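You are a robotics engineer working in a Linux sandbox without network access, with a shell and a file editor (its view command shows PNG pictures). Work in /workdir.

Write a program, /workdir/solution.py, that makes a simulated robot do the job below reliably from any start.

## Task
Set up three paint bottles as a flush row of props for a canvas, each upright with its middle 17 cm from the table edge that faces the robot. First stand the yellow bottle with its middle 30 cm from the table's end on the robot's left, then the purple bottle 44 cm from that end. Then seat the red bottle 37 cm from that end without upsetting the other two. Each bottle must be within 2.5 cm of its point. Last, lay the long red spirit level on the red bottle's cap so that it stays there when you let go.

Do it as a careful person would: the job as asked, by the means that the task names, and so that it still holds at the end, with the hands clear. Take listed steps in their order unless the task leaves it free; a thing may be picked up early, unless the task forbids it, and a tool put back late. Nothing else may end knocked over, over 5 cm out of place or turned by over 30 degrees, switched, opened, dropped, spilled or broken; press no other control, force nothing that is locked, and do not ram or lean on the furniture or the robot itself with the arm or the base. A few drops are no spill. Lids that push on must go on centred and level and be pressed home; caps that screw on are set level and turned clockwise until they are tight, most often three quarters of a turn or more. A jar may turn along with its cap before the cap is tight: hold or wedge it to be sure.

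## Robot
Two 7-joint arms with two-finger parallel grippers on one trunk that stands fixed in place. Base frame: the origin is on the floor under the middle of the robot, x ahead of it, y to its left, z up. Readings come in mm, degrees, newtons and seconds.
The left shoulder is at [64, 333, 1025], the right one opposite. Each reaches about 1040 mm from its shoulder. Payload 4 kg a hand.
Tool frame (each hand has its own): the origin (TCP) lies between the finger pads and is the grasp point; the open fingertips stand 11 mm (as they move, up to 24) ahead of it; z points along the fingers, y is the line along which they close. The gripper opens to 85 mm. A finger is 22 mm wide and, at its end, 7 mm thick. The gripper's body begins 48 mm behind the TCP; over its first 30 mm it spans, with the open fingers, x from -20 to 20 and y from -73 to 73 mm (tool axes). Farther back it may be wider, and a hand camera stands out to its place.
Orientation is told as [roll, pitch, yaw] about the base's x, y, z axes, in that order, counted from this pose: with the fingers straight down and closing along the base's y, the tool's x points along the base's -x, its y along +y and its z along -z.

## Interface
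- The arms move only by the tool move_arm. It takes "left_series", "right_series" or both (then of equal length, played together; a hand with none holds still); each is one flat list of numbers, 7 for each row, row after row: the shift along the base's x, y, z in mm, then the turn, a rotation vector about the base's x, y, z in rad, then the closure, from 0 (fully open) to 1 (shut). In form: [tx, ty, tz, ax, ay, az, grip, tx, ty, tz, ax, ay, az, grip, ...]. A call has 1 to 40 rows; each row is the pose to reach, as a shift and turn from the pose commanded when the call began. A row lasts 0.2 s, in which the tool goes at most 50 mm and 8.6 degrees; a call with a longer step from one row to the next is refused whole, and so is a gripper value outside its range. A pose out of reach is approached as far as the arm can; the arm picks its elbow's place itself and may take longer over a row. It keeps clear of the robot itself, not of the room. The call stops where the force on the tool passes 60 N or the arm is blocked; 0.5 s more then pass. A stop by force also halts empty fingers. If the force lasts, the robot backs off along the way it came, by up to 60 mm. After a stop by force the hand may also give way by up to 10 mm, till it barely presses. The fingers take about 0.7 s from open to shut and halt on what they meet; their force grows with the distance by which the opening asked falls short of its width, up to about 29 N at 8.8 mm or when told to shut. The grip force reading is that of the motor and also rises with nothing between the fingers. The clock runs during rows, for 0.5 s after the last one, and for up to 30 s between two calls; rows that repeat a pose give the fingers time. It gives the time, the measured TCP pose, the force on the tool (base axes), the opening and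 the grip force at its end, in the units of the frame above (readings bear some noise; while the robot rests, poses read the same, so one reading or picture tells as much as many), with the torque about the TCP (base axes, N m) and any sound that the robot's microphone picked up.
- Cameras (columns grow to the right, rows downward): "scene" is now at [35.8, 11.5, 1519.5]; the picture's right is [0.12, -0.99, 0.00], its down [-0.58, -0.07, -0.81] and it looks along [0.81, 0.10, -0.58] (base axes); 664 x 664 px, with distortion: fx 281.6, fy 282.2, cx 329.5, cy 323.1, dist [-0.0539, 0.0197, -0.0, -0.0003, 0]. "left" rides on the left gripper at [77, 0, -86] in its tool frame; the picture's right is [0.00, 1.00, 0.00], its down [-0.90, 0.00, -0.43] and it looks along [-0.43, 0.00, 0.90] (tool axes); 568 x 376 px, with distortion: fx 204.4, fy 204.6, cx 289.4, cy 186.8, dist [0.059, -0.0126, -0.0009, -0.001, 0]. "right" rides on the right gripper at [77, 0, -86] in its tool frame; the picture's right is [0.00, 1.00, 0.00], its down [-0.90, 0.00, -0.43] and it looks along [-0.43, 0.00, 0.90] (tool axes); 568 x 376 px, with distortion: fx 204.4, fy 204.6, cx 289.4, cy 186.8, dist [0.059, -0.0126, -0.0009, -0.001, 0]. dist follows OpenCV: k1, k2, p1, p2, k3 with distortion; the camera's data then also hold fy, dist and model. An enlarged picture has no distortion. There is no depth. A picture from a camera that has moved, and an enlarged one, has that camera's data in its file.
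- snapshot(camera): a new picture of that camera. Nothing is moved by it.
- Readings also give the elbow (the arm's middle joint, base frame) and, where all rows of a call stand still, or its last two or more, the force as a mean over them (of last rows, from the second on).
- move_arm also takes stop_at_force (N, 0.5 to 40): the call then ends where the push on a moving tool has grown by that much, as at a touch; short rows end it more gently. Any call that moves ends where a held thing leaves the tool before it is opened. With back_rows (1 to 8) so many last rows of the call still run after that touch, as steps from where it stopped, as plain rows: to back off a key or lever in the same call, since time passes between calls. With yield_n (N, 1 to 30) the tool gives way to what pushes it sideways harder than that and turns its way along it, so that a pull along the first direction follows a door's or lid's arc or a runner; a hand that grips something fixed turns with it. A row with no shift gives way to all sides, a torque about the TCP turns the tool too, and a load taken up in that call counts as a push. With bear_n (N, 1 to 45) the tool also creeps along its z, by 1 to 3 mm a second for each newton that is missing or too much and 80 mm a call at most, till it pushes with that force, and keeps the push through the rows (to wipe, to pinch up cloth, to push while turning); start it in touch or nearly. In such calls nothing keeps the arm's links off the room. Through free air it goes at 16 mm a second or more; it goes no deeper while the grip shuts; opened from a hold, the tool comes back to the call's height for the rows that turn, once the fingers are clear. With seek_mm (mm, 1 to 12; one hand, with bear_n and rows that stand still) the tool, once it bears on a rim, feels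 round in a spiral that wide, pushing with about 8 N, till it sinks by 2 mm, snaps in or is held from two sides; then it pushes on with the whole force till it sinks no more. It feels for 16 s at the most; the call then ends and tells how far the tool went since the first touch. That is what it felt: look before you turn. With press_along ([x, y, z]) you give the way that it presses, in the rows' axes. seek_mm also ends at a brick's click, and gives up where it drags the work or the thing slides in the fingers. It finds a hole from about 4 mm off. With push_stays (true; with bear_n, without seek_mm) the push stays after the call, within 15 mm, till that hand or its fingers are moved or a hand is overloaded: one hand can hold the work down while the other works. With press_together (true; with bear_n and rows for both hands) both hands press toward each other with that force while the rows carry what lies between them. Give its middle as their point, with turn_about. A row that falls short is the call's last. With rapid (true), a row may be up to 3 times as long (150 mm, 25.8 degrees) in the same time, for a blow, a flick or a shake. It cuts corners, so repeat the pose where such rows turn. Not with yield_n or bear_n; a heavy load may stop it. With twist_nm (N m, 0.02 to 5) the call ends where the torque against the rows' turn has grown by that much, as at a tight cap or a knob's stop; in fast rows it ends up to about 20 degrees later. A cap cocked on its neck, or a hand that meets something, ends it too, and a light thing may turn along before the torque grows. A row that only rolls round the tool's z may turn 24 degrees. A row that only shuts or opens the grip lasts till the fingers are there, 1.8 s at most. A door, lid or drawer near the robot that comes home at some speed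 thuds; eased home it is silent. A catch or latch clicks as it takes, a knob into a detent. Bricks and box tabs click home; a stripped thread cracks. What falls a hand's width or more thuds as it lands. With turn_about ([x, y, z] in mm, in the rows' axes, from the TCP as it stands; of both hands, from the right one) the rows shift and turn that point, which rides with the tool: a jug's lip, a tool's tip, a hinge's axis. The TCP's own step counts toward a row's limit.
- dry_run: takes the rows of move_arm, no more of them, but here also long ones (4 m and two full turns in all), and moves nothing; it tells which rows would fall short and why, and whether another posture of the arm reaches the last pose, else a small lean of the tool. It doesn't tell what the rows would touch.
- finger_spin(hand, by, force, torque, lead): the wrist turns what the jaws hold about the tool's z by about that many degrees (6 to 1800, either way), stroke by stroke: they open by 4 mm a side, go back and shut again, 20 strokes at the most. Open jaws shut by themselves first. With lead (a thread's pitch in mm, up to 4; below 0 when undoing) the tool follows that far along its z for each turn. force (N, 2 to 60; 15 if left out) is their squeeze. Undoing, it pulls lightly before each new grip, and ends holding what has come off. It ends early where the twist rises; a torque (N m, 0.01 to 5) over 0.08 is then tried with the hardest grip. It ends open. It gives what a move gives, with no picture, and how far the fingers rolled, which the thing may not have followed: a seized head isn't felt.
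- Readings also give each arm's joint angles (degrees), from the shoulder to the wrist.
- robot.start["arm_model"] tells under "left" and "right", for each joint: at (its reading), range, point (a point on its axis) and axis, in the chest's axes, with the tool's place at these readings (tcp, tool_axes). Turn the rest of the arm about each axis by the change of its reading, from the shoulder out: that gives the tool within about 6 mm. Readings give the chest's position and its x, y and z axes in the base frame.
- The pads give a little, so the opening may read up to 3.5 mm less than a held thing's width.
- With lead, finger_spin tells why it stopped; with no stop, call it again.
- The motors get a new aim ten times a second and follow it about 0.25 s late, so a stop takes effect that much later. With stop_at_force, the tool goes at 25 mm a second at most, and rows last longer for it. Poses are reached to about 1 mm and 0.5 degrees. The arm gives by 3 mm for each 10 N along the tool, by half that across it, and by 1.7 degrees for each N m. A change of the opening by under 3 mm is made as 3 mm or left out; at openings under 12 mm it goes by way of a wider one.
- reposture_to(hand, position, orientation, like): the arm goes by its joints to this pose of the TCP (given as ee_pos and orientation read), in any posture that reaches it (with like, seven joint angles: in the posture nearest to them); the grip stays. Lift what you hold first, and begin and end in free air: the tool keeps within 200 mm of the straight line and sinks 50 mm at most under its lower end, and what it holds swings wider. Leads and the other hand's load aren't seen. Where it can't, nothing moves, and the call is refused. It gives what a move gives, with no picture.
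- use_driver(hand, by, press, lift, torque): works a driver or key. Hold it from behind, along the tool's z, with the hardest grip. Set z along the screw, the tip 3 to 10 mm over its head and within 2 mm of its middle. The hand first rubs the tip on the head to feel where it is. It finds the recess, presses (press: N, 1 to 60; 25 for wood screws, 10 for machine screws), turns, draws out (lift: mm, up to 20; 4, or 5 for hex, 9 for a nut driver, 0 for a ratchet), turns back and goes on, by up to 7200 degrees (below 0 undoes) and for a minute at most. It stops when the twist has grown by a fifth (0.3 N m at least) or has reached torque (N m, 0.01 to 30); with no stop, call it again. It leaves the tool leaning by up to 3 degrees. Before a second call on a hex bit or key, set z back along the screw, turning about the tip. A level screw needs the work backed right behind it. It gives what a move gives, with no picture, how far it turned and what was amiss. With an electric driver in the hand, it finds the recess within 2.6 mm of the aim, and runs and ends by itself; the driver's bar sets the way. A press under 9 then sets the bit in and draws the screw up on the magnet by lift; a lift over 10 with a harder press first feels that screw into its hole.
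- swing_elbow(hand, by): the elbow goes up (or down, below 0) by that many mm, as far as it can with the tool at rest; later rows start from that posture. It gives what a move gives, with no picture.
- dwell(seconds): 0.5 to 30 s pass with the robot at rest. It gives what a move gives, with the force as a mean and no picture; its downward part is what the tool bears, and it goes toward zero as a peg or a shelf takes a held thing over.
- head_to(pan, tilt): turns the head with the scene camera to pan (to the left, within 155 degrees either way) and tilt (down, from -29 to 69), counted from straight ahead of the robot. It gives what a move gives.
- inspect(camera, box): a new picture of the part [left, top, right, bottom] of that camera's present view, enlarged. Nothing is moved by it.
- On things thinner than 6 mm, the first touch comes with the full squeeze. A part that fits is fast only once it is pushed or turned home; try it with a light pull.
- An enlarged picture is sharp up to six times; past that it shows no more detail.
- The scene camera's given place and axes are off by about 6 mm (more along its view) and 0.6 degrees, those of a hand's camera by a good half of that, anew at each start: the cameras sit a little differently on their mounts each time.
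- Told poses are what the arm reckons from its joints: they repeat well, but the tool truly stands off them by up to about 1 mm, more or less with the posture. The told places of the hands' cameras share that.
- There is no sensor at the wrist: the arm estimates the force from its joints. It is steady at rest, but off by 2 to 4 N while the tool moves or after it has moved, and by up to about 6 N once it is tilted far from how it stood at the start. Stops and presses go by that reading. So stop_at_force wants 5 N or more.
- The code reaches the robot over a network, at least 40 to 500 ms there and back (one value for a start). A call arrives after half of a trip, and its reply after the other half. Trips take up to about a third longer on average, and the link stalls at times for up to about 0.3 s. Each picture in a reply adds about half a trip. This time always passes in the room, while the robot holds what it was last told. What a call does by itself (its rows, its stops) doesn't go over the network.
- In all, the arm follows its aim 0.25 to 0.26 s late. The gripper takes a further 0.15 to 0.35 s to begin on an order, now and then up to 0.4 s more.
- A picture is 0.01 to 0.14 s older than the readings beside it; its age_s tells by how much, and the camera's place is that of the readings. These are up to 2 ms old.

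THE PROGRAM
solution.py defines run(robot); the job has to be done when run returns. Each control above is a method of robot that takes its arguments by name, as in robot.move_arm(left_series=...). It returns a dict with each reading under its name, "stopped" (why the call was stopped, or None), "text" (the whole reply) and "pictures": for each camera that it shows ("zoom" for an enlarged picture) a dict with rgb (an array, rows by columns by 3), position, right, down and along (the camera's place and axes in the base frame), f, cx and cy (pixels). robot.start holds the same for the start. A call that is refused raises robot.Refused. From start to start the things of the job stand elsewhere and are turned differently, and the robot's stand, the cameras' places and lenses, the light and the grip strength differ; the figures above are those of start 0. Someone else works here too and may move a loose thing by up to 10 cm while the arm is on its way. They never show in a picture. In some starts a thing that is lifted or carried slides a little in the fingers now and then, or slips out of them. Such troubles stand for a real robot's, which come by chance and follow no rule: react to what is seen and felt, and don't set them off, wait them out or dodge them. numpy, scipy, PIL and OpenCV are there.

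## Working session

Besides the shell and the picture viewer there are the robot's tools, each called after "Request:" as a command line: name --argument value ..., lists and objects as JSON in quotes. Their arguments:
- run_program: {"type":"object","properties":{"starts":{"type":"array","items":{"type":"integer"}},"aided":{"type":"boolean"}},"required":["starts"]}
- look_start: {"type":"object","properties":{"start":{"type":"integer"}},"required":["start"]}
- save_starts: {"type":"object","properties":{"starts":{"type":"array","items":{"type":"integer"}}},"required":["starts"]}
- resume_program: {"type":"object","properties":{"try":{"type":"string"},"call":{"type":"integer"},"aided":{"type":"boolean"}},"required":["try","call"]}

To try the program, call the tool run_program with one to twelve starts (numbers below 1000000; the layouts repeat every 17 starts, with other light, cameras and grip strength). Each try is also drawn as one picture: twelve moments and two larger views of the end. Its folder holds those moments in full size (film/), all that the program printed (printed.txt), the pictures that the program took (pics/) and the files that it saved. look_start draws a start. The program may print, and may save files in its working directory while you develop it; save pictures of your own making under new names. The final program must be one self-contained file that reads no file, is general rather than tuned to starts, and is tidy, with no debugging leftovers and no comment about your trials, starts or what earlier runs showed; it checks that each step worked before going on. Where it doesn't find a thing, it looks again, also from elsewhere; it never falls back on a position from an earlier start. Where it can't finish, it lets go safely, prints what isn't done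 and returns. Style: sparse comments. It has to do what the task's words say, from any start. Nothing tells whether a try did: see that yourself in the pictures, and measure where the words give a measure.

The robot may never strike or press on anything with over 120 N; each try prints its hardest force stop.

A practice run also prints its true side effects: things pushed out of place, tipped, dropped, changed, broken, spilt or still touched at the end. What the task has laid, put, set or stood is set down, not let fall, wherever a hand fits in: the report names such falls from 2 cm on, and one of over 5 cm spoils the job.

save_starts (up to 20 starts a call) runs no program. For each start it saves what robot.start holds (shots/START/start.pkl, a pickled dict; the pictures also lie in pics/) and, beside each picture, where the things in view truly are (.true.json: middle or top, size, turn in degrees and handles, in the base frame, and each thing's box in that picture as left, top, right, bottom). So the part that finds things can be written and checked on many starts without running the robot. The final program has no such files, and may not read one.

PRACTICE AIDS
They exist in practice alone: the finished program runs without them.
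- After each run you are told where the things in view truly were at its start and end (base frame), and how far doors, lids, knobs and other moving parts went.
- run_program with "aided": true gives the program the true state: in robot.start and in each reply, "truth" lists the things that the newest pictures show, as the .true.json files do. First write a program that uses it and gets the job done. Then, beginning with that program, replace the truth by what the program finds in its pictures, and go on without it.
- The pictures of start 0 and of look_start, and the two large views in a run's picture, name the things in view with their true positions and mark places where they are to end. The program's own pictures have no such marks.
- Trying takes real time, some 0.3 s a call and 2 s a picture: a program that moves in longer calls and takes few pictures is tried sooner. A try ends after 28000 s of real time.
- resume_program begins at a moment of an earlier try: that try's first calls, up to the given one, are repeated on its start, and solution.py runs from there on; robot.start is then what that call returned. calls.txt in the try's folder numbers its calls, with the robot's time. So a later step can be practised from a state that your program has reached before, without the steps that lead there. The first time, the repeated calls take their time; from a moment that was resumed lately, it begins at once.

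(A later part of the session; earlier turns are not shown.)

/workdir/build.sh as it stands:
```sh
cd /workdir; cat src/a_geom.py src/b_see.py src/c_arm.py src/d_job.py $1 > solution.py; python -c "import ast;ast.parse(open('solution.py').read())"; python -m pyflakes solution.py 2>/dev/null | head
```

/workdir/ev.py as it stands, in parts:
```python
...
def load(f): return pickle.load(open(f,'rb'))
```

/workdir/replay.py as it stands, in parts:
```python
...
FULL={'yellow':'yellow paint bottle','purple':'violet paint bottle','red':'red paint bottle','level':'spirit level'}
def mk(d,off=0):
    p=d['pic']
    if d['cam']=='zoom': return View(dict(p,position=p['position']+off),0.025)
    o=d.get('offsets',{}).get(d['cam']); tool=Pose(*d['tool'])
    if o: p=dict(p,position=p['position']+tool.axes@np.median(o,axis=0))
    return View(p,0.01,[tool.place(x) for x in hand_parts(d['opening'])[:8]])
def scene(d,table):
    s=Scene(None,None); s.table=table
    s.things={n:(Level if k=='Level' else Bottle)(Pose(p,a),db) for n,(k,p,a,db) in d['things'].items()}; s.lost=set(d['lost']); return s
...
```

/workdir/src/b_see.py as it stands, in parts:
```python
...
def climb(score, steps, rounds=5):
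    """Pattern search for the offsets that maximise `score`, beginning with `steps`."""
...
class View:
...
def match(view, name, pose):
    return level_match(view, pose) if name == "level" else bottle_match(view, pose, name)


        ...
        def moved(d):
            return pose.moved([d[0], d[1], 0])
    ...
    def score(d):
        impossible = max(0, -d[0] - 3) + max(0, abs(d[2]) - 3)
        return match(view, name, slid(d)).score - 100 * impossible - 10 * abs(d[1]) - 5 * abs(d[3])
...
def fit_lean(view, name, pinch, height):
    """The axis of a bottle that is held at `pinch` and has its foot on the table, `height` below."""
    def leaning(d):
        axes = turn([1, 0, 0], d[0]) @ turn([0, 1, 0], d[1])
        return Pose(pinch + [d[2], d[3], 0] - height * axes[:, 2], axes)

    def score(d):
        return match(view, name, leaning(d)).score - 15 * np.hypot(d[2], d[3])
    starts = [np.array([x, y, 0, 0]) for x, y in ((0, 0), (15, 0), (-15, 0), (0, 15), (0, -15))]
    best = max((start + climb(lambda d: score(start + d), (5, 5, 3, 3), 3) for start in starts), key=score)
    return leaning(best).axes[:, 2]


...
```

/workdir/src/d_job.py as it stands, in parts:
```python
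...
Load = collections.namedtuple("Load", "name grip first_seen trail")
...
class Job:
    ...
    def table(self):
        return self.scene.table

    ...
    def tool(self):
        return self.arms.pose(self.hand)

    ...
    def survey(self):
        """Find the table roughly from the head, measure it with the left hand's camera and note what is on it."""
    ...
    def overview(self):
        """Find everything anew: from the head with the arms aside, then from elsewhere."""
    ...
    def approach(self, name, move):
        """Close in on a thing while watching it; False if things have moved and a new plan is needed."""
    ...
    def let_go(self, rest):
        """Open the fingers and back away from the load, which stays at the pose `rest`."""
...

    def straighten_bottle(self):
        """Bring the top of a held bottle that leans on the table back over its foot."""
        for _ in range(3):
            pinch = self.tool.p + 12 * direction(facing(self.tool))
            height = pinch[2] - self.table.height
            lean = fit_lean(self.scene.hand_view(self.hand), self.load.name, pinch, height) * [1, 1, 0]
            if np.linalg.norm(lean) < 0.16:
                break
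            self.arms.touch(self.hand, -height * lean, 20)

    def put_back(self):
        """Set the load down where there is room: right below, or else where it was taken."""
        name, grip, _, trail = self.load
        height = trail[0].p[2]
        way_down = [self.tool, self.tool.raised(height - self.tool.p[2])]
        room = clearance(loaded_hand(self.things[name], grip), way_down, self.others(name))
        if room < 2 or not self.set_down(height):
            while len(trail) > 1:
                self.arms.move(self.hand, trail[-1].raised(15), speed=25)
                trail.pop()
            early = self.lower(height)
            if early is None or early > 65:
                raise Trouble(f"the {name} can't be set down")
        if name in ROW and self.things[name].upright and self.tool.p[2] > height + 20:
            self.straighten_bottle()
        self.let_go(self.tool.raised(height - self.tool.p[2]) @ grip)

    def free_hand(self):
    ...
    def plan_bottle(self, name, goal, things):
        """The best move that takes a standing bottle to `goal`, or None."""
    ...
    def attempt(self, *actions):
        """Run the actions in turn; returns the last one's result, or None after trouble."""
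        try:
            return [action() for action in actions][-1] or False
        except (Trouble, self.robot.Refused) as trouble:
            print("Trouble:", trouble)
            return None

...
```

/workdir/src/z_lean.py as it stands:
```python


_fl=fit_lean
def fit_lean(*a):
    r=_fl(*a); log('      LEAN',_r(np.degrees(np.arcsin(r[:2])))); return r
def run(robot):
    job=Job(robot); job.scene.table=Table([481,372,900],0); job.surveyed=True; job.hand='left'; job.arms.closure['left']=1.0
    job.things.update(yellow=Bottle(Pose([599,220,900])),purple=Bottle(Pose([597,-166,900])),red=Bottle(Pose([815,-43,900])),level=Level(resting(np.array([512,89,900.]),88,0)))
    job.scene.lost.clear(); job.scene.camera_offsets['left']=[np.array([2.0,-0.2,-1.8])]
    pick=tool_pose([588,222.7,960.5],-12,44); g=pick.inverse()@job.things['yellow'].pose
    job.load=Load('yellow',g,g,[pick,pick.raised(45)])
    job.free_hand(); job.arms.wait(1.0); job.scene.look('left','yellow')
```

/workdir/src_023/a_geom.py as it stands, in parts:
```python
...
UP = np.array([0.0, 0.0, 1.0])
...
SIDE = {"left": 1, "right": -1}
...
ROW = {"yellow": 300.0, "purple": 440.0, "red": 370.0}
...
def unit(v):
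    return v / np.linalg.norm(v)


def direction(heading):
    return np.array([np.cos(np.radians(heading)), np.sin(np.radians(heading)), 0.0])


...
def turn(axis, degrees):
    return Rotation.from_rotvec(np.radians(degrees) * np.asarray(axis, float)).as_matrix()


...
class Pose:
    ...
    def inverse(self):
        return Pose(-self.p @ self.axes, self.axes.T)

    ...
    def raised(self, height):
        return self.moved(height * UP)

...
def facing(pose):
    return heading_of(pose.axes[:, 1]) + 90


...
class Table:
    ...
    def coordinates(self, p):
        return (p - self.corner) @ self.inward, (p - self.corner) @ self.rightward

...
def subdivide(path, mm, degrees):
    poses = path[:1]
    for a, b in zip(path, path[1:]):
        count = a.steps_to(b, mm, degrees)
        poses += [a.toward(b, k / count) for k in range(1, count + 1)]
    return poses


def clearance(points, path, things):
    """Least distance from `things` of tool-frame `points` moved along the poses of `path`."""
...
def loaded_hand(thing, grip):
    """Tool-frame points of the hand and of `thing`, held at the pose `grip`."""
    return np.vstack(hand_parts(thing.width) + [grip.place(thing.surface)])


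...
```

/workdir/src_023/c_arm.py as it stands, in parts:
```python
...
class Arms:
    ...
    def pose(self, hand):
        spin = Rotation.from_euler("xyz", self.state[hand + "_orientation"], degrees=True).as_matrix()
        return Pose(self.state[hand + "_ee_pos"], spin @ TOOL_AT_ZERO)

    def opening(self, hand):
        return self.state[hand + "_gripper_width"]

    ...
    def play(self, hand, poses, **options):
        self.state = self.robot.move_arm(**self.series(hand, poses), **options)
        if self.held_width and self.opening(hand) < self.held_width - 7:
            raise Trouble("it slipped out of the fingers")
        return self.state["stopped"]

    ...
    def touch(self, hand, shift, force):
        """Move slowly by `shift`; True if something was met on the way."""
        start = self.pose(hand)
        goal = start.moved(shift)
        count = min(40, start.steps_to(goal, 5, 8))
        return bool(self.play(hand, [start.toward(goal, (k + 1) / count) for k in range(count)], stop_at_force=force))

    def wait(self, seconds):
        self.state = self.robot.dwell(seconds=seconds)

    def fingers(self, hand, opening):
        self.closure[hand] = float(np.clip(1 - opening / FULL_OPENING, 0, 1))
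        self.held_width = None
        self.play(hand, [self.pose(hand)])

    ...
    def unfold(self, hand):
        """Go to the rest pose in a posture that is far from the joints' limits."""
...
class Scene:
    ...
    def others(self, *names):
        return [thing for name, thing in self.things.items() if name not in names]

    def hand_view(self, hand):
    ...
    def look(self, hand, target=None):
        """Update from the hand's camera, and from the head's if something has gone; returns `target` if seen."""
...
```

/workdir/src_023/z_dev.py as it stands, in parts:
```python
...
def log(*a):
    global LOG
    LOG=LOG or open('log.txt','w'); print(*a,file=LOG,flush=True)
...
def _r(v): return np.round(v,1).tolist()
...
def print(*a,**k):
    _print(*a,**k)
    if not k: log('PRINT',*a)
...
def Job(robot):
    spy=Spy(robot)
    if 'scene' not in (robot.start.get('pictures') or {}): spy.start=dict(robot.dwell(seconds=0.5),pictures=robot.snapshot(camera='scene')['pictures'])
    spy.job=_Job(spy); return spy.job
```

```bash
cd /workdir && python - <<'EOF'
import re
p='src/d_job.py'; s=open(p).read()
a=s.index('    def straighten_bottle(self):'); b=s.index('    def put_back(self):')
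s=s[:a]+'''    def straighten_bottle(self):
        """If the held bottle leans on the table, turn the hand till it stands straight."""
        pinch = self.tool.p + 12 * direction(facing(self.tool))
        axis = fit_lean(self.scene.hand_view(self.hand), self.load.name, pinch, pinch[2] - self.table.height)
        lean = np.degrees(np.arccos(axis[2]))
        if lean > 9:
            straight = Pose(pinch + 8 * UP, turn(unit(np.cross(axis, UP)), lean)) @ self.tool.moved(-pinch)
            self.arms.play(self.hand, subdivide([self.tool, self.tool.raised(8), straight], 4, 2))
            self.arms.touch(self.hand, -30 * UP, 6.0)

'''+s[b:]
s=s.replace('''        if name in ROW and self.things[name].upright and self.tool.p[2] > height + 20:
            self.straighten_bottle()
        self.let_go(self.tool.raised(height - self.tool.p[2]) @ grip)
''','''        rest = self.tool.raised(height - self.tool.p[2]) @ grip
        if name in ROW and self.things[name].upright and self.tool.p[2] > height + 20:
            self.straighten_bottle()
        self.let_go(rest)
''',1)
open(p,'w').write(s)
EOF
sh build.sh "src/z_dev.py src/z_lean.py"; diff src_023/d_job.py src/d_job.py
```

```text
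322a323,332
>     def straighten_bottle(self):
>         """If the held bottle leans on the table, turn the hand till it stands straight."""
>         pinch = self.tool.p + 12 * direction(facing(self.tool))
>         axis = fit_lean(self.scene.hand_view(self.hand), self.load.name, pinch, pinch[2] - self.table.height)
>         lean = np.degrees(np.arccos(axis[2]))
>         if lean > 9:
>             straight = Pose(pinch + 8 * UP, turn(unit(np.cross(axis, UP)), lean)) @ self.tool.moved(-pinch)
>             self.arms.play(self.hand, subdivide([self.tool, self.tool.raised(8), straight], 4, 2))
>             self.arms.touch(self.hand, -30 * UP, 6.0)
> 
336c346,349
<         self.let_go(self.tool.raised(height - self.tool.p[2]) @ grip)
---
>         rest = self.tool.raised(height - self.tool.p[2]) @ grip
>         if name in ROW and self.things[name].upright and self.tool.p[2] > height + 20:
>             self.straighten_bottle()
>         self.let_go(rest)
```

Request:
resume_program --try "024_start218" --call 49 --aided true

```text
start 218: the program ran to its end; ended at 109 s after 14 calls; force stops 0; side effects: none; picture: runs/028_start218/film.png
truly, at the start (base frame, mm): yellow paint bottle middle [598.0, 220.0, 961.0], turned -90.0 degrees; island front edge top [605.0, -360.0, 900.0], turned -90.0 degrees; violet paint bottle middle [597.0, -166.0, 961.0], turned 42.0 degrees; red paint bottle middle [815.0, -43.0, 961.0], turned 16.0 degrees; spirit level middle [512.0, 89.0, 926.0], turned 88.0 degrees; lid middle [815.0, -43.0, 1018.0], turned 16.0 degrees; lid middle [597.0, -166.0, 1018.0], turned 42.0 degrees; lid middle [698.0, -320.0, 1018.0], turned -90.0 degrees
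truly, at the end (base frame, mm): yellow paint bottle middle [642.0, 83.0, 961.0], turned -95.0 degrees; island front edge top [605.0, -360.0, 900.0], turned -90.0 degrees; violet paint bottle middle [597.0, -166.0, 961.0], turned 42.0 degrees; red paint bottle middle [815.0, -43.0, 961.0], turned 16.0 degrees; spirit level middle [512.0, 89.0, 926.0], turned 88.0 degrees; lid middle [815.0, -43.0, 1018.0], turned 16.0 degrees; lid middle [642.0, 83.0, 1018.0], turned -95.0 degrees; plastic cup middle [758.0, 222.0, 947.0], turned -90.0 degrees; lid middle [597.0, -166.0, 1018.0], turned 42.0 degrees; lid middle [763.0, 320.0, 1018.0], turned -47.0 degrees; blue paint bottle middle [763.0, 320.0, 961.0], turned -46.0 degrees; plastic cup middle [868.0, 225.0, 947.0], turned -90.0 degrees; left island drawer middle [695.0, -9.0, 755.0], slid to 0.0 (shut 0.0, open 400.0); lid middle [838.0, 328.0, 1018.0], turned -37.0 degrees; white paint bottle middle [838.0, 328.0, 961.0], turned -37.0 degrees; lid middle [913.0, 322.0, 1018.0], turned -32.0 degrees
truly, parts that move: left island drawer slides from 0 (shut) to 400 (open) mm: 0 at the start, 0 to 0 on the way, 0 at the end
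```

```bash
cd /workdir && cut -c1-240 runs/028_start218/log.txt
```

```text
>> free_hand []
1 dwell left 93.6 [640.9, 82.5, 1008.8] [-0.4, 46.3, 165.7] w 45.6 F [3.3, 7.5, 16.0] J [41, 23, 18, 105, 21, 8, -33]  
      T yellow [640.0, 89.0, 964.0] -95.0 21
      T purple [597.0, -166.0, 961.0] 42.0 0
      T red [815.0, -43.0, 961.0] 16.0 0
      T level [512.0, 89.0, 926.0] 88.0 0
>> put_back []
2 move_arm left 94.8 [641.8, 80.7, 1008.1] [-0.3, 46.7, 165.7] w 45.6 F [0.0, 2.7, -1.6] J [42, 23, 19, 105, 21, 7, -33] stopped in row 3 (left hand): the force on the tool changed by as much as was as 
      T yellow [640.0, 87.0, 964.0] -95.0 23
3 move_arm left 96.1 [642.2, 81.5, 1007.9] [-0.4, 46.6, 165.6] w 45.6 F [1.7, 1.7, -2.1] J [42, 23, 19, 105, 21, 8, -33] stopped in row 3 (left hand): the force on the tool changed by as much as was as 
      T yellow [640.0, 88.0, 963.0] -96.0 24
4 snapshot left
      load slide 47.3 mid [642.1, 78.1, 964.3]
      T yellow [640.0, 88.0, 964.0] -96.0 24
5 snapshot left
      LEAN [10.0, -13.5]
6 move_arm left 100.8 [642.4, 81.9, 1013.1] [19.3, 58.2, -178.6] w 45.6 F [1.5, 0.4, -2.0] J [44, 24, 26, 118, 16, -22, -35]  
      T yellow [648.0, 78.0, 969.0] -94.0 7
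7 move_arm left 102.2 [643.1, 81.3, 1007.6] [20.4, 58.3, -177.7] w 45.6 F [0.8, 0.4, 0.5] J [43, 25, 25, 119, 15, -24, -35] stopped in row 4 (left hand): the force on the tool changed by as much as was as 
      T yellow [648.0, 77.0, 963.0] -94.0 7
8 move_arm left 103.5 [643.1, 81.2, 1007.6] [20.3, 58.3, -177.7] w 56.0 F [0.6, 0.1, 0.4] J [43, 25, 25, 119, 15, -24, -35]  
      T yellow [642.0, 83.0, 962.0] -95.0 0
9 move_arm left 104.7 [643.1, 81.2, 1007.7] [20.3, 58.3, -177.7] w 72.8 F [0.6, 0.1, 0.3] J [43, 25, 25, 119, 15, -24, -35]  
      T yellow [642.0, 83.0, 961.0] -95.0 0
10 move_arm left 107.4 [565.5, 111.0, 1054.5] [20.3, 58.3, -177.7] w 72.8 F [1.1, 0.4, -0.3] J [53, 10, 32, 129, 8, -18, -24]  
11 dwell left 109.0 [565.5, 111.0, 1054.4] [20.3, 58.3, -177.7] w 72.8 F [1.7, 0.4, -0.7] J [53, 10, 32, 129, 8, -18, -24]  
12 snapshot left
      see yellow thorough ([644.2, 82.8, 962.0], 'up', 5)  belief [644.2, 82.8, 962.0]
      see purple  ([598.0, -165.2, 962.0], 'up', 6)  belief [597.0, -166.0, 962.0]
      see red  ([818.0, -43.0, 962.0], 'up', 6)  belief [815.0, -43.0, 962.0]
```

```bash
cd /workdir && cat > src/z_lean2.py <<'EOF'


_fl=fit_lean
def fit_lean(*a):
    r=_fl(*a); log('      LEAN',_r(np.degrees(np.arcsin(r[:2])))); return r
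def run(robot):
    job=Job(robot)
    for h in SIDE: job.arms.unfold(h)
    job.survey(); rng=np.random.default_rng(int(abs(job.table.corner[0]*1000))%100000)
    def one(name):
        t=job.things[name]
        if not t.upright or name in job.scene.lost: return
        move=job.plan_bottle(name,t.pose.p,job.others(name))
        if not move: return
        up=900+rng.uniform(103,110)-move.pick.p[2]
        if not job.approach(name,move._replace(pick=move.pick.raised(up))): return
        job.arms.fingers(job.hand,0); job.arms.held_width=job.arms.opening(job.hand)
        pick=job.tool.raised(-up); g=pick.inverse()@job.things[name].pose; job.load=Load(name,g,g,[pick])
        pts=loaded_hand(job.things[name],job.tool.inverse()@job.things[name].pose)
        for _ in range(30):
            a=rng.uniform(0,360); d=direction(facing(job.tool)+a)*rng.choice([0,25,35,45,45])
            if clearance(pts,[job.tool,job.tool.moved(1.5*d)],job.others(name))>15 and job.table.coordinates(t.middle+d)[0]>40: break
        else: d=np.zeros(3)
        log('CASE',name,'dir',round(a),'drag',round(np.linalg.norm(d)),'height',round(job.tool.p[2]-900))
        s=job.tool; job.arms.play(job.hand,subdivide([s,s.raised(-6),s.raised(-6).moved(d)],12,5))
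    for k in range(2):
        for name in ROW:
            job.attempt(lambda:one(name)); job.attempt(job.free_hand); job.arms.wait(1.0); job.scene.look(job.hand,name); log('END',name)
            if job.scene.lost: job.overview()
EOF
sh build.sh "src/z_dev.py src/z_lean2.py"
```

```text
(no output)
```

Request:
run_program --starts '[14,1,5,9]' --aided true

```text
start 14: the program ran to its end; ended at 234 s after 125 calls; force stops 0; side effects: none; picture: runs/029_start14/film.png
truly, at the start (base frame, mm): yellow paint bottle middle [598.0, 220.0, 961.0], turned -90.0 degrees; island front edge top [605.0, -360.0, 900.0], turned -90.0 degrees; violet paint bottle middle [597.0, -166.0, 961.0], turned 42.0 degrees; red paint bottle middle [815.0, -43.0, 961.0], turned 16.0 degrees; spirit level middle [512.0, 89.0, 926.0], turned 88.0 degrees; lid middle [815.0, -43.0, 1018.0], turned 16.0 degrees; lid middle [598.0, 220.0, 1018.0], turned -90.0 degrees; lid middle [597.0, -166.0, 1018.0], turned 42.0 degrees; lid middle [763.0, 320.0, 1018.0], turned -47.0 degrees; plastic cup middle [758.0, 222.0, 947.0], turned -90.0 degrees; blue paint bottle middle [763.0, 320.0, 961.0], turned -46.0 degrees; lid middle [698.0, -320.0, 1018.0], turned -90.0 degrees
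truly, at the end (base frame, mm): yellow paint bottle middle [606.0, 167.0, 961.0], turned -87.0 degrees; island front edge top [605.0, -360.0, 900.0], turned -90.0 degrees; violet paint bottle middle [639.0, -149.0, 961.0], turned 54.0 degrees; red paint bottle middle [766.0, -30.0, 961.0], turned 15.0 degrees; spirit level middle [512.0, 89.0, 926.0], turned 88.0 degrees; lid middle [766.0, -30.0, 1018.0], turned 15.0 degrees; lid middle [639.0, -149.0, 1018.0], turned 54.0 degrees; lid middle [698.0, -320.0, 1018.0], turned -90.0 degrees; stick tray middle [900.0, -175.0, 909.0], turned -87.0 degrees; lid middle [606.0, 167.0, 1018.0], turned -87.0 degrees; green paint bottle middle [698.0, -320.0, 961.0], turned -90.0 degrees; plastic cup middle [758.0, 222.0, 947.0], turned -90.0 degrees; left island drawer middle [695.0, -9.0, 755.0], slid to 0.0 (shut 0.0, open 400.0); plastic cup middle [868.0, 225.0, 947.0], turned -90.0 degrees; lid middle [763.0, 320.0, 1018.0], turned -47.0 degrees; lid middle [968.0, 240.0, 983.0], turned -50.0 degrees
truly, parts that move: left island drawer slides from 0 (shut) to 400 (open) mm: 0 at the start, 0 to 0 on the way, 0 at the end
Trouble: it slipped out of the fingers
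Trouble: it slipped out of the fingers
Trouble: it slipped out of the fingers

start 1: the program ran to its end; ended at 153 s after 98 calls; force stops 0; side effects: bottle yellow tipped; bottle red tipped; bottle violet tipped; picture: runs/029_start1/film.png
truly, at the start (base frame, mm): yellow paint bottle middle [675.0, 270.0, 961.0], turned -90.0 degrees; island front edge top [655.0, -310.0, 900.0], turned -90.0 degrees; violet paint bottle middle [658.0, -175.0, 961.0], turned -157.0 degrees; red paint bottle middle [875.0, -9.0, 961.0], turned 17.0 degrees; spirit level middle [561.0, -45.0, 926.0], turned -87.0 degrees; lid middle [875.0, -9.0, 1018.0], turned 17.0 degrees; lid middle [658.0, -175.0, 1018.0], turned -157.0 degrees
truly, at the end (base frame, mm): yellow paint bottle middle [753.0, 246.0, 924.0], turned -115.0 degrees; island front edge top [655.0, -310.0, 900.0], turned -90.0 degrees; violet paint bottle middle [759.0, -137.0, 924.0], turned 114.0 degrees; red paint bottle middle [962.0, -13.0, 924.0], turned 84.0 degrees; spirit level middle [561.0, -45.0, 926.0], turned -87.0 degrees; lid middle [1018.0, -19.0, 924.0], turned 84.0 degrees; lid middle [811.0, -113.0, 924.0], turned 114.0 degrees; stick tray middle [950.0, -125.0, 909.0], turned -87.0 degrees; lid middle [775.0, -270.0, 1018.0], turned -90.0 degrees; lid middle [805.0, 222.0, 924.0], turned -115.0 degrees; green paint bottle middle [775.0, -270.0, 961.0], turned -90.0 degrees; left island drawer middle [745.0, 40.0, 755.0], slid to 0.0 (shut 0.0, open 400.0); plastic cup middle [835.0, 272.0, 947.0], turned -90.0 degrees; plastic cup middle [945.0, 275.0, 947.0], turned -90.0 degrees; plastic swipe spreader middle [1205.0, 19.0, 905.0], turned -6.0 degrees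; lid middle [1045.0, 290.0, 983.0], turned -50.0 degrees
truly, parts that move: left island drawer slides from 0 (shut) to 400 (open) mm: 0 at the start, 0 to 0 on the way, 0 at the end
Trouble: it slipped out of the fingers

start 5: the program ran to its end; ended at 215 s after 131 calls; force stops 0; side effects: bottle yellow tipped; bottle red tipped; picture: runs/029_start5/film.png
truly, at the start (base frame, mm): yellow paint bottle middle [615.0, 270.0, 961.0], turned -90.0 degrees; island front edge top [605.0, -310.0, 900.0], turned -90.0 degrees; violet paint bottle middle [591.0, -110.0, 961.0], turned 71.0 degrees; red paint bottle middle [791.0, -2.0, 961.0], turned 76.0 degrees; spirit level middle [505.0, 50.0, 926.0], turned -90.0 degrees; lid middle [791.0, -2.0, 1018.0], turned 76.0 degrees; lid middle [591.0, -110.0, 1018.0], turned 71.0 degrees; lid middle [715.0, -270.0, 1018.0], turned -90.0 degrees; green paint bottle middle [715.0, -270.0, 961.0], turned -90.0 degrees
truly, at the end (base frame, mm): yellow paint bottle middle [690.0, 189.0, 924.0], turned -155.0 degrees; island front edge top [605.0, -310.0, 900.0], turned -90.0 degrees; violet paint bottle middle [575.0, -66.0, 961.0], turned 70.0 degrees; red paint bottle middle [858.0, -43.0, 924.0], turned 103.0 degrees; spirit level middle [505.0, 50.0, 926.0], turned -90.0 degrees; lid middle [914.0, -31.0, 924.0], turned 103.0 degrees; stick tray middle [914.0, -136.0, 909.0], turned -83.0 degrees; lid middle [715.0, -270.0, 1018.0], turned -90.0 degrees; lid middle [575.0, -66.0, 1018.0], turned 70.0 degrees; green paint bottle middle [715.0, -270.0, 961.0], turned -90.0 degrees; lid middle [714.0, 137.0, 924.0], turned -155.0 degrees; left island drawer middle [695.0,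 40.0, 755.0], slid to 0.0 (shut 0.0, open 400.0); plastic cup middle [775.0, 272.0, 947.0], turned -90.0 degrees; plastic cup middle [885.0, 275.0, 947.0], turned -90.0 degrees; plastic swipe spreader middle [1155.0, 19.0, 905.0], turned -6.0 degrees; lid middle [985.0, 290.0, 983.0], turned -50.0 degrees
truly, parts that move: left island drawer slides from 0 (shut) to 400 (open) mm: 0 at the start, 0 to 0 on the way, 0 at the end
Trouble: it slipped out of the fingers
Trouble: it slipped out of the fingers

start 9: the program ran to its end; ended at 229 s after 148 calls; force stops 0; side effects: none; picture: runs/029_start9/film.png
truly, at the start (base frame, mm): yellow paint bottle middle [753.0, 220.0, 961.0], turned -90.0 degrees; island front edge top [655.0, -360.0, 900.0], turned -90.0 degrees; violet paint bottle middle [678.0, -202.0, 961.0], turned 170.0 degrees; red paint bottle middle [975.0, 20.0, 961.0], turned -111.0 degrees; spirit level middle [577.0, 59.0, 926.0], turned -99.0 degrees; lid middle [975.0, 20.0, 1018.0], turned -111.0 degrees; lid middle [678.0, -202.0, 1018.0], turned 170.0 degrees; lid middle [753.0, 220.0, 1018.0], turned -90.0 degrees
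truly, at the end (base frame, mm): yellow paint bottle middle [807.0, 163.0, 961.0], turned -86.0 degrees; island front edge top [655.0, -360.0, 900.0], turned -90.0 degrees; violet paint bottle middle [667.0, -218.0, 961.0], turned 175.0 degrees; red paint bottle middle [1058.0, 19.0, 961.0], turned -124.0 degrees; spirit level middle [564.0, 55.0, 926.0], turned -98.0 degrees; lid middle [1058.0, 19.0, 1018.0], turned -124.0 degrees; stick tray middle [950.0, -175.0, 909.0], turned -87.0 degrees; lid middle [807.0, 163.0, 1018.0], turned -86.0 degrees; plastic cup middle [913.0, 222.0, 947.0], turned -90.0 degrees; plastic cup middle [1023.0, 225.0, 947.0], turned -90.0 degrees; plastic swipe spreader middle [1205.0, -31.0, 905.0], turned -6.0 degrees; lid middle [1123.0, 240.0, 983.0], turned -50.0 degrees; silicone oil bottle middle [1123.0, 240.0, 944.0], turned -50.0 degrees; lid middle [918.0, 320.0, 1018.0], turned -47.0 degrees; lid middle [853.0, -320.0, 1018.0], turned -90.0 degrees; blue paint bottle middle [918.0, 320.0, 961.0], turned -47.0 degrees
truly, parts that move: left island drawer slides from 0 (shut) to 400 (open) mm: 0 at the start, 0 to 0 on the way, 0 at the end; spinner plate turns from 0 (shut) to 360 (open) degrees: -0 at the start, -0 to -0 on the way, -0 at the end
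```

```bash
cd /workdir && cat > rep_lean.py <<'EOF'
import sys,re,glob
for f in sorted(glob.glob(f'runs/{sys.argv[1]}_*/log.txt')):
    print(f); cur=None
    for l in open(f):
        l=l.rstrip()
        if l.startswith('CASE'): cur=l.split()[1]; out=[l]
        elif cur:
            if l.startswith('END'): print('  ',' '.join(out)); cur=None
            elif ' T '+cur in l: out.append('t'+l.split()[-1])
            elif 'LEAN' in l: out.append(l.strip())
            elif l.startswith('PRINT'): out.append('!'+l[15:26])
            elif l.startswith('>>'): out.append(l.split()[1])
            elif 'move_arm' in l: m=re.search(r'\] \[.*?\] w (\S+) F \[(.*?)\]',l); out.append(f'(w{m[1]} Fz{float(m[2].split(",")[2]):.0f})')
EOF
python rep_lean.py 029
```

```text
runs/029_start1/log.txt
   CASE yellow dir 251 drag 45 height 108 (w0.0 Fz3) t90 free_hand
   CASE purple dir 338 drag 35 height 105 (w46.6 Fz9) t22 free_hand put_back (w46.6 Fz1) t24 (w46.2 Fz1) t25 t25 LEAN [15.0, 1.2] (w46.2 Fz-0) t10 (w46.2 Fz1) t9 (w55.9 Fz0) t1 (w72.9 Fz0) t0 (w72.9 Fz-0) t0
   CASE red dir 55 drag 0 height 110 (w42.5 Fz9) free_hand put_back (w41.4 Fz3) t4 (w41.4 Fz2) t4 LEAN [2.5, 1.2] (w55.9 Fz-0) t1 (w73.3 Fz-0) t0 (w73.3 Fz0)
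   CASE purple dir 212 drag 25 height 110 (w0.0 Fz0) t90 free_hand
   CASE red dir 316 drag 35 height 110 (w0.0 Fz1) t90 !it slipped  free_hand
runs/029_start14/log.txt
   CASE yellow dir 278 drag 45 height 105 (w46.4 Fz10) t5 free_hand put_back (w46.4 Fz1) t6 (w46.4 Fz2) t6 LEAN [3.8, -5.0] (w56.0 Fz0) t2 (w72.8 Fz1) t0 (w72.8 Fz-1)
   CASE purple dir 200 drag 45 height 107 (w37.6 Fz14) t20 !it slipped  free_hand t17 put_back (w18.8 Fz1) t5 !it slipped  t0
   CASE yellow dir 298 drag 25 height 106 (w46.4 Fz8) t10 free_hand put_back (w46.4 Fz2) t11 (w46.4 Fz2) t11 LEAN [6.2, -7.5] (w46.4 Fz0) t1 (w46.4 Fz2) t1 (w56.0 Fz2) t0 (w72.8 Fz2) (w72.8 Fz1)
   CASE purple dir 23 drag 45 height 105 (w46.8 Fz4) t28 free_hand put_back (w46.8 Fz2) t29 (w46.8 Fz1) t30 LEAN [23.8, 6.9] (w46.8 Fz-2) t7 (w46.8 Fz1) t7 (w56.4 Fz-0) t3 (w73.2 Fz-0) t0 (w73.2 Fz2)
   CASE red dir 149 drag 45 height 105 (w44.8 Fz6) t22 free_hand put_back (w44.4 Fz2) t23 (w44.4 Fz1) t22 LEAN [-23.8, 5.7] (w44.0 Fz-1) t3 (w44.0 Fz1) t3 (w55.6 Fz1) t0 (w73.6 Fz1) (w73.6 Fz-1)
runs/029_start5/log.txt
   CASE yellow dir 4 drag 35 height 106 (w46.5 Fz5) t24 free_hand put_back (w46.5 Fz-2) t25 (w46.5 Fz-1) t25 LEAN [18.8, -1.2] (w46.5 Fz-3) t6 (w46.5 Fz-2) t6 (w56.1 Fz-0) t0 (w73.2 Fz-0) t0 (w73.2 Fz-1)
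   CASE purple dir 107 drag 35 height 106 (w46.5 Fz11) t2 free_hand put_back (w45.9 Fz4) (w45.9 Fz3) t2 LEAN [-2.5, -1.2] (w56.7 Fz2) t0 (w73.5 Fz2) t0 (w73.5 Fz2)
   CASE red dir 216 drag 45 height 104 (w46.5 Fz6) t15 free_hand t15 put_back (w46.5 Fz3) t14 (w46.5 Fz4) t14 LEAN [-11.2, -9.8] (w46.5 Fz-0) t1 (w46.5 Fz1) t1 (w56.1 Fz1) t0 (w72.8 Fz2) (w72.8 Fz2)
   CASE yellow dir 271 drag 45 height 121 (w0.3 Fz-0) t90 !it slipped  free_hand
   CASE purple dir 55 drag 25 height 104 (w45.9 Fz10) t2 free_hand t2 put_back (w45.9 Fz3) t2 (w45.9 Fz3) LEAN [0.0, -1.2] (w56.4 Fz3) t0 (w73.5 Fz3) t0 (w73.5 Fz1)
   CASE red dir 274 drag 45 height 109 (w45.6 Fz10) t2 free_hand put_back (w40.9 Fz7) t8 (w30.7 Fz4) t10 !it slipped  t90
runs/029_start9/log.txt
   CASE yellow dir 324 drag 45 height 109 (w47.1 Fz2) t22 free_hand put_back (w47.1 Fz-0) t23 (w47.1 Fz0) t24 LEAN [15.0, -8.4] (w47.1 Fz-2) t6 (w47.1 Fz-0) t6 (w56.2 Fz0) t0 (w73.7 Fz0) t0 (w73.7 Fz-1)
   CASE purple dir 99 drag 35 height 106 (w46.7 Fz3) t7 free_hand put_back (w46.7 Fz-1) t7 (w46.7 Fz-1) t6 LEAN [-3.7, 2.5] (w56.2 Fz-2) t3 (w73.7 Fz-2) t0 (w73.7 Fz-1)
   CASE red dir 307 drag 35 height 123 (w29.6 Fz11) t10 free_hand put_back (w29.6 Fz-0) t10 (w29.6 Fz-1) t11 t11 LEAN [16.2, 3.6] (w29.6 Fz-4) t6 (w29.6 Fz-3) t5 (w56.2 Fz-3) t1 (w56.2 Fz-2) t0
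   CASE yellow dir 313 drag 45 height 108 (w46.7 Fz5) t15 free_hand put_back (w46.7 Fz0) t16 (w46.7 Fz-0) t16 LEAN [8.7, -7.4] (w46.7 Fz-3) t5 (w46.7 Fz-0) t5 (w56.2 Fz-1) t0 (w73.7 Fz-1) t0 (w73.7 Fz-2)
   CASE purple dir 253 drag 45 height 106 (w47.1 Fz4) t5 free_hand put_back (w47.1 Fz-1) t4 (w47.1 Fz-1) t4 t4 LEAN [-2.5, -2.5] (w56.6 Fz-1) t1 (w73.7 Fz-1) t0 (w73.7 Fz-3)
   CASE red dir 344 drag 45 height 117 (w29.3 Fz6) t12 free_hand t12 put_back (w29.3 Fz-2) t13 (w29.3 Fz-2) LEAN [21.3, 3.5] (w29.3 Fz-3) t9 (w29.3 Fz8) t10 (w50.9 Fz-4) t0 (w73.7 Fz-2) t0 (w73.7 Fz-3)
```

```bash
cd /workdir && cat replay.py | head -30; cat > t_lean3.py <<'EOF'
from replay import *
import re
_fl=fit_lean
for f in sorted(glob.glob('runs/029_*/log.txt')+glob.glob('runs/028_*/log.txt')):
    n=None; name='yellow'
    for l in open(f):
        if l.startswith('CASE'): name=l.split()[1]
        m=re.match(r'(\d+) snapshot',l)
        if m: n=int(m[1])
        if 'LEAN' in l:
            d=pickle.load(open(f[:-7]+f'v{n:03d}.pkl','rb')); v=mk(d); tool=Pose(*d['tool']); pinch=tool.p+12*direction(facing(tool))
            last={}
            mm=match
            best=[-1e9,None]
            def spy(view,nm,pose):
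                r=mm(view,nm,pose)
                if r.score>best[0]: best[:]=[r.score,r,pose]
                return r
            _fl.__globals__['match']=spy
            a=_fl(v,name,pinch,pinch[2]-900); _fl.__globals__['match']=mm
            print(f[5:-8],name,np.round(np.degrees(np.arcsin(a[:2]))),d['last'][FULL[name]][2],round(best[0]),best[1].plain)
EOF
OMP_NUM_THREADS=1 python t_lean3.py
```

```text
"""Offline: replay saved head views through the present perception code."""
import sys,glob,pickle,re,ast,time
exec(''.join(open(f'src/{n}.py').read() for n in ('a_geom','b_see','c_arm')))
np.set_printoptions(precision=0,suppress=True,linewidth=200)
FULL={'yellow':'yellow paint bottle','purple':'violet paint bottle','red':'red paint bottle','level':'spirit level'}
def mk(d,off=0):
    p=d['pic']
    if d['cam']=='zoom': return View(dict(p,position=p['position']+off),0.025)
    o=d.get('offsets',{}).get(d['cam']); tool=Pose(*d['tool'])
    if o: p=dict(p,position=p['position']+tool.axes@np.median(o,axis=0))
    return View(p,0.01,[tool.place(x) for x in hand_parts(d['opening'])[:8]])
def scene(d,table):
    s=Scene(None,None); s.table=table
    s.things={n:(Level if k=='Level' else Bottle)(Pose(p,a),db) for n,(k,p,a,db) in d['things'].items()}; s.lost=set(d['lost']); return s
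def one(run):
    out=[]; F=sorted(glob.glob(run+'/v*.pkl')); L=lambda f:pickle.load(open(f,'rb'))
    if len(F)<6: return out
    D=[L(f) for f in F[:5]]
    if 'last' not in D[0] or D[0]['cam']!='zoom': return out
    table=Table(*D[4]['table']); D[3]['offsets']=D[4]['offsets']
    for d in D[1:4]: d['offsets']=D[4]['offsets']
    s=Scene(None,None); s.table=table; fh=s.update(mk(D[0]))
    for d in D[1:4]: s.update(mk(d))
    off=np.median([s.things[n].middle-t.middle for n,t in fh.items() if t],axis=0); line=f'{run[5:]} off {off} lost {s.lost or ""}'
    seen=0
    for f in F[4:]:
        d=L(f)
        if d['cam']!='zoom': continue
        seen+=1
        if seen>4: break
028_start218 yellow [ 10. -14.] 24 2740 True
029_start1 purple [15.  1.] 25 3204 True
029_start1 red [2. 1.] 4 2383 True
029_start14 yellow [ 4. -5.] 6 3060 True
029_start14 yellow [ 6. -7.] 11 3051 True
029_start14 purple [24.  7.] 30 3736 True
029_start14 red [-24.   6.] 22 2660 True
029_start5 yellow [19. -1.] 25 3303 True
029_start5 purple [-2. -1.] 2 2276 False
029_start5 red [-11. -10.] 14 2668 True
029_start5 purple [ 0. -1.] 2 2432 True
029_start9 yellow [15. -8.] 24 2902 True
029_start9 purple [-4.  2.] 6 2182 True
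029_start9 red [16.  4.] 11 2381 True
029_start9 yellow [ 9. -7.] 16 2785 True
029_start9 purple [-2. -2.] 4 1894 False
029_start9 red [21.  3.] 13 2527 True
```

```bash
cd /workdir && python - <<'EOF'
p='src/b_see.py'; s=open(p).read()
s=s.replace('''    best = max((start + climb(lambda d: score(start + d), (5, 5, 3, 3), 3) for start in starts), key=score)
    return leaning(best).axes[:, 2]
''','''    best = leaning(max((start + climb(lambda d: score(start + d), (5, 5, 3, 3), 3) for start in starts), key=score))
    return best.axes[:, 2] if best.axes[2, 2] > 0.8 and match(view, name, best).plain else UP
''',1)
s=s.replace('''    """The axis of a bottle that is held at `pinch` and has its foot on the table, `height` below."""''','''    """The axis of a bottle that is held at `pinch` and has its foot on the table, `height` below; UP if unclear."""''',1)
open(p,'w').write(s)
EOF
OMP_NUM_THREADS=1 python t_lean3.py; sh build.sh; python lint.py; awk 'length>120' solution.py; diff solution_023.py solution.py; OMP_NUM_THREADS=1 timeout 500 python fake.py plain 1 | tail -3; cp solution.py solution_030.py; md5sum solution.py
```

```text
028_start218 yellow [ 10. -14.] 24 2740 True
029_start1 purple [15.  1.] 25 3204 True
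029_start1 red [2. 1.] 4 2383 True
029_start14 yellow [ 4. -5.] 6 3060 True
029_start14 yellow [ 6. -7.] 11 3051 True
029_start14 purple [24.  7.] 30 3736 True
029_start14 red [-24.   6.] 22 2660 True
029_start5 yellow [19. -1.] 25 3303 True
029_start5 purple [0. 0.] 2 2276 False
029_start5 red [-11. -10.] 14 2668 True
029_start5 purple [ 0. -1.] 2 2432 True
029_start9 yellow [15. -8.] 24 2902 True
029_start9 purple [-4.  2.] 6 2182 True
029_start9 red [16.  4.] 11 2381 True
029_start9 yellow [ 9. -7.] 16 2785 True
029_start9 purple [0. 0.] 4 1894 False
029_start9 red [21.  3.] 13 2527 True
attrs not defined here: ['Refused', 'absent', 'dry_run', 'dwell', 'head_to', 'inspect', 'move_arm', 'namedtuple', 'reposture_to', 'snapshot']
stored never read: set()
571a572,584
> def fit_lean(view, name, pinch, height):
>     """The axis of a bottle that is held at `pinch` and has its foot on the table, `height` below; UP if unclear."""
>     def leaning(d):
>         axes = turn([1, 0, 0], d[0]) @ turn([0, 1, 0], d[1])
>         return Pose(pinch + [d[2], d[3], 0] - height * axes[:, 2], axes)
> 
>     def score(d):
>         return match(view, name, leaning(d)).score - 15 * np.hypot(d[2], d[3])
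>     starts = [np.array([x, y, 0, 0]) for x, y in ((0, 0), (15, 0), (-15, 0), (0, 15), (0, -15))]
>     best = leaning(max((start + climb(lambda d: score(start + d), (5, 5, 3, 3), 3) for start in starts), key=score))
>     return best.axes[:, 2] if best.axes[2, 2] > 0.8 and match(view, name, best).plain else UP
> 
> 
1124a1138,1147
>     def straighten_bottle(self):
>         """If the held bottle leans on the table, turn the hand till it stands straight."""
>         pinch = self.tool.p + 12 * direction(facing(self.tool))
>         axis = fit_lean(self.scene.hand_view(self.hand), self.load.name, pinch, pinch[2] - self.table.height)
>         lean = np.degrees(np.arccos(axis[2]))
>         if lean > 9:
>             straight = Pose(pinch + 8 * UP, turn(unit(np.cross(axis, UP)), lean)) @ self.tool.moved(-pinch)
>             self.arms.play(self.hand, subdivide([self.tool, self.tool.raised(8), straight], 4, 2))
>             self.arms.touch(self.hand, -30 * UP, 6.0)
> 
1138c1161,1164
<         self.let_go(self.tool.raised(height - self.tool.p[2]) @ grip)
---
>         rest = self.tool.raised(height - self.tool.p[2]) @ grip
>         if name in ROW and self.things[name].upright and self.tool.p[2] > height + 20:
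>             self.straighten_bottle()
>         self.let_go(rest)
17 of 17
9c86c76eef51b872df5bbd12e83ca1ac  solution.py
```

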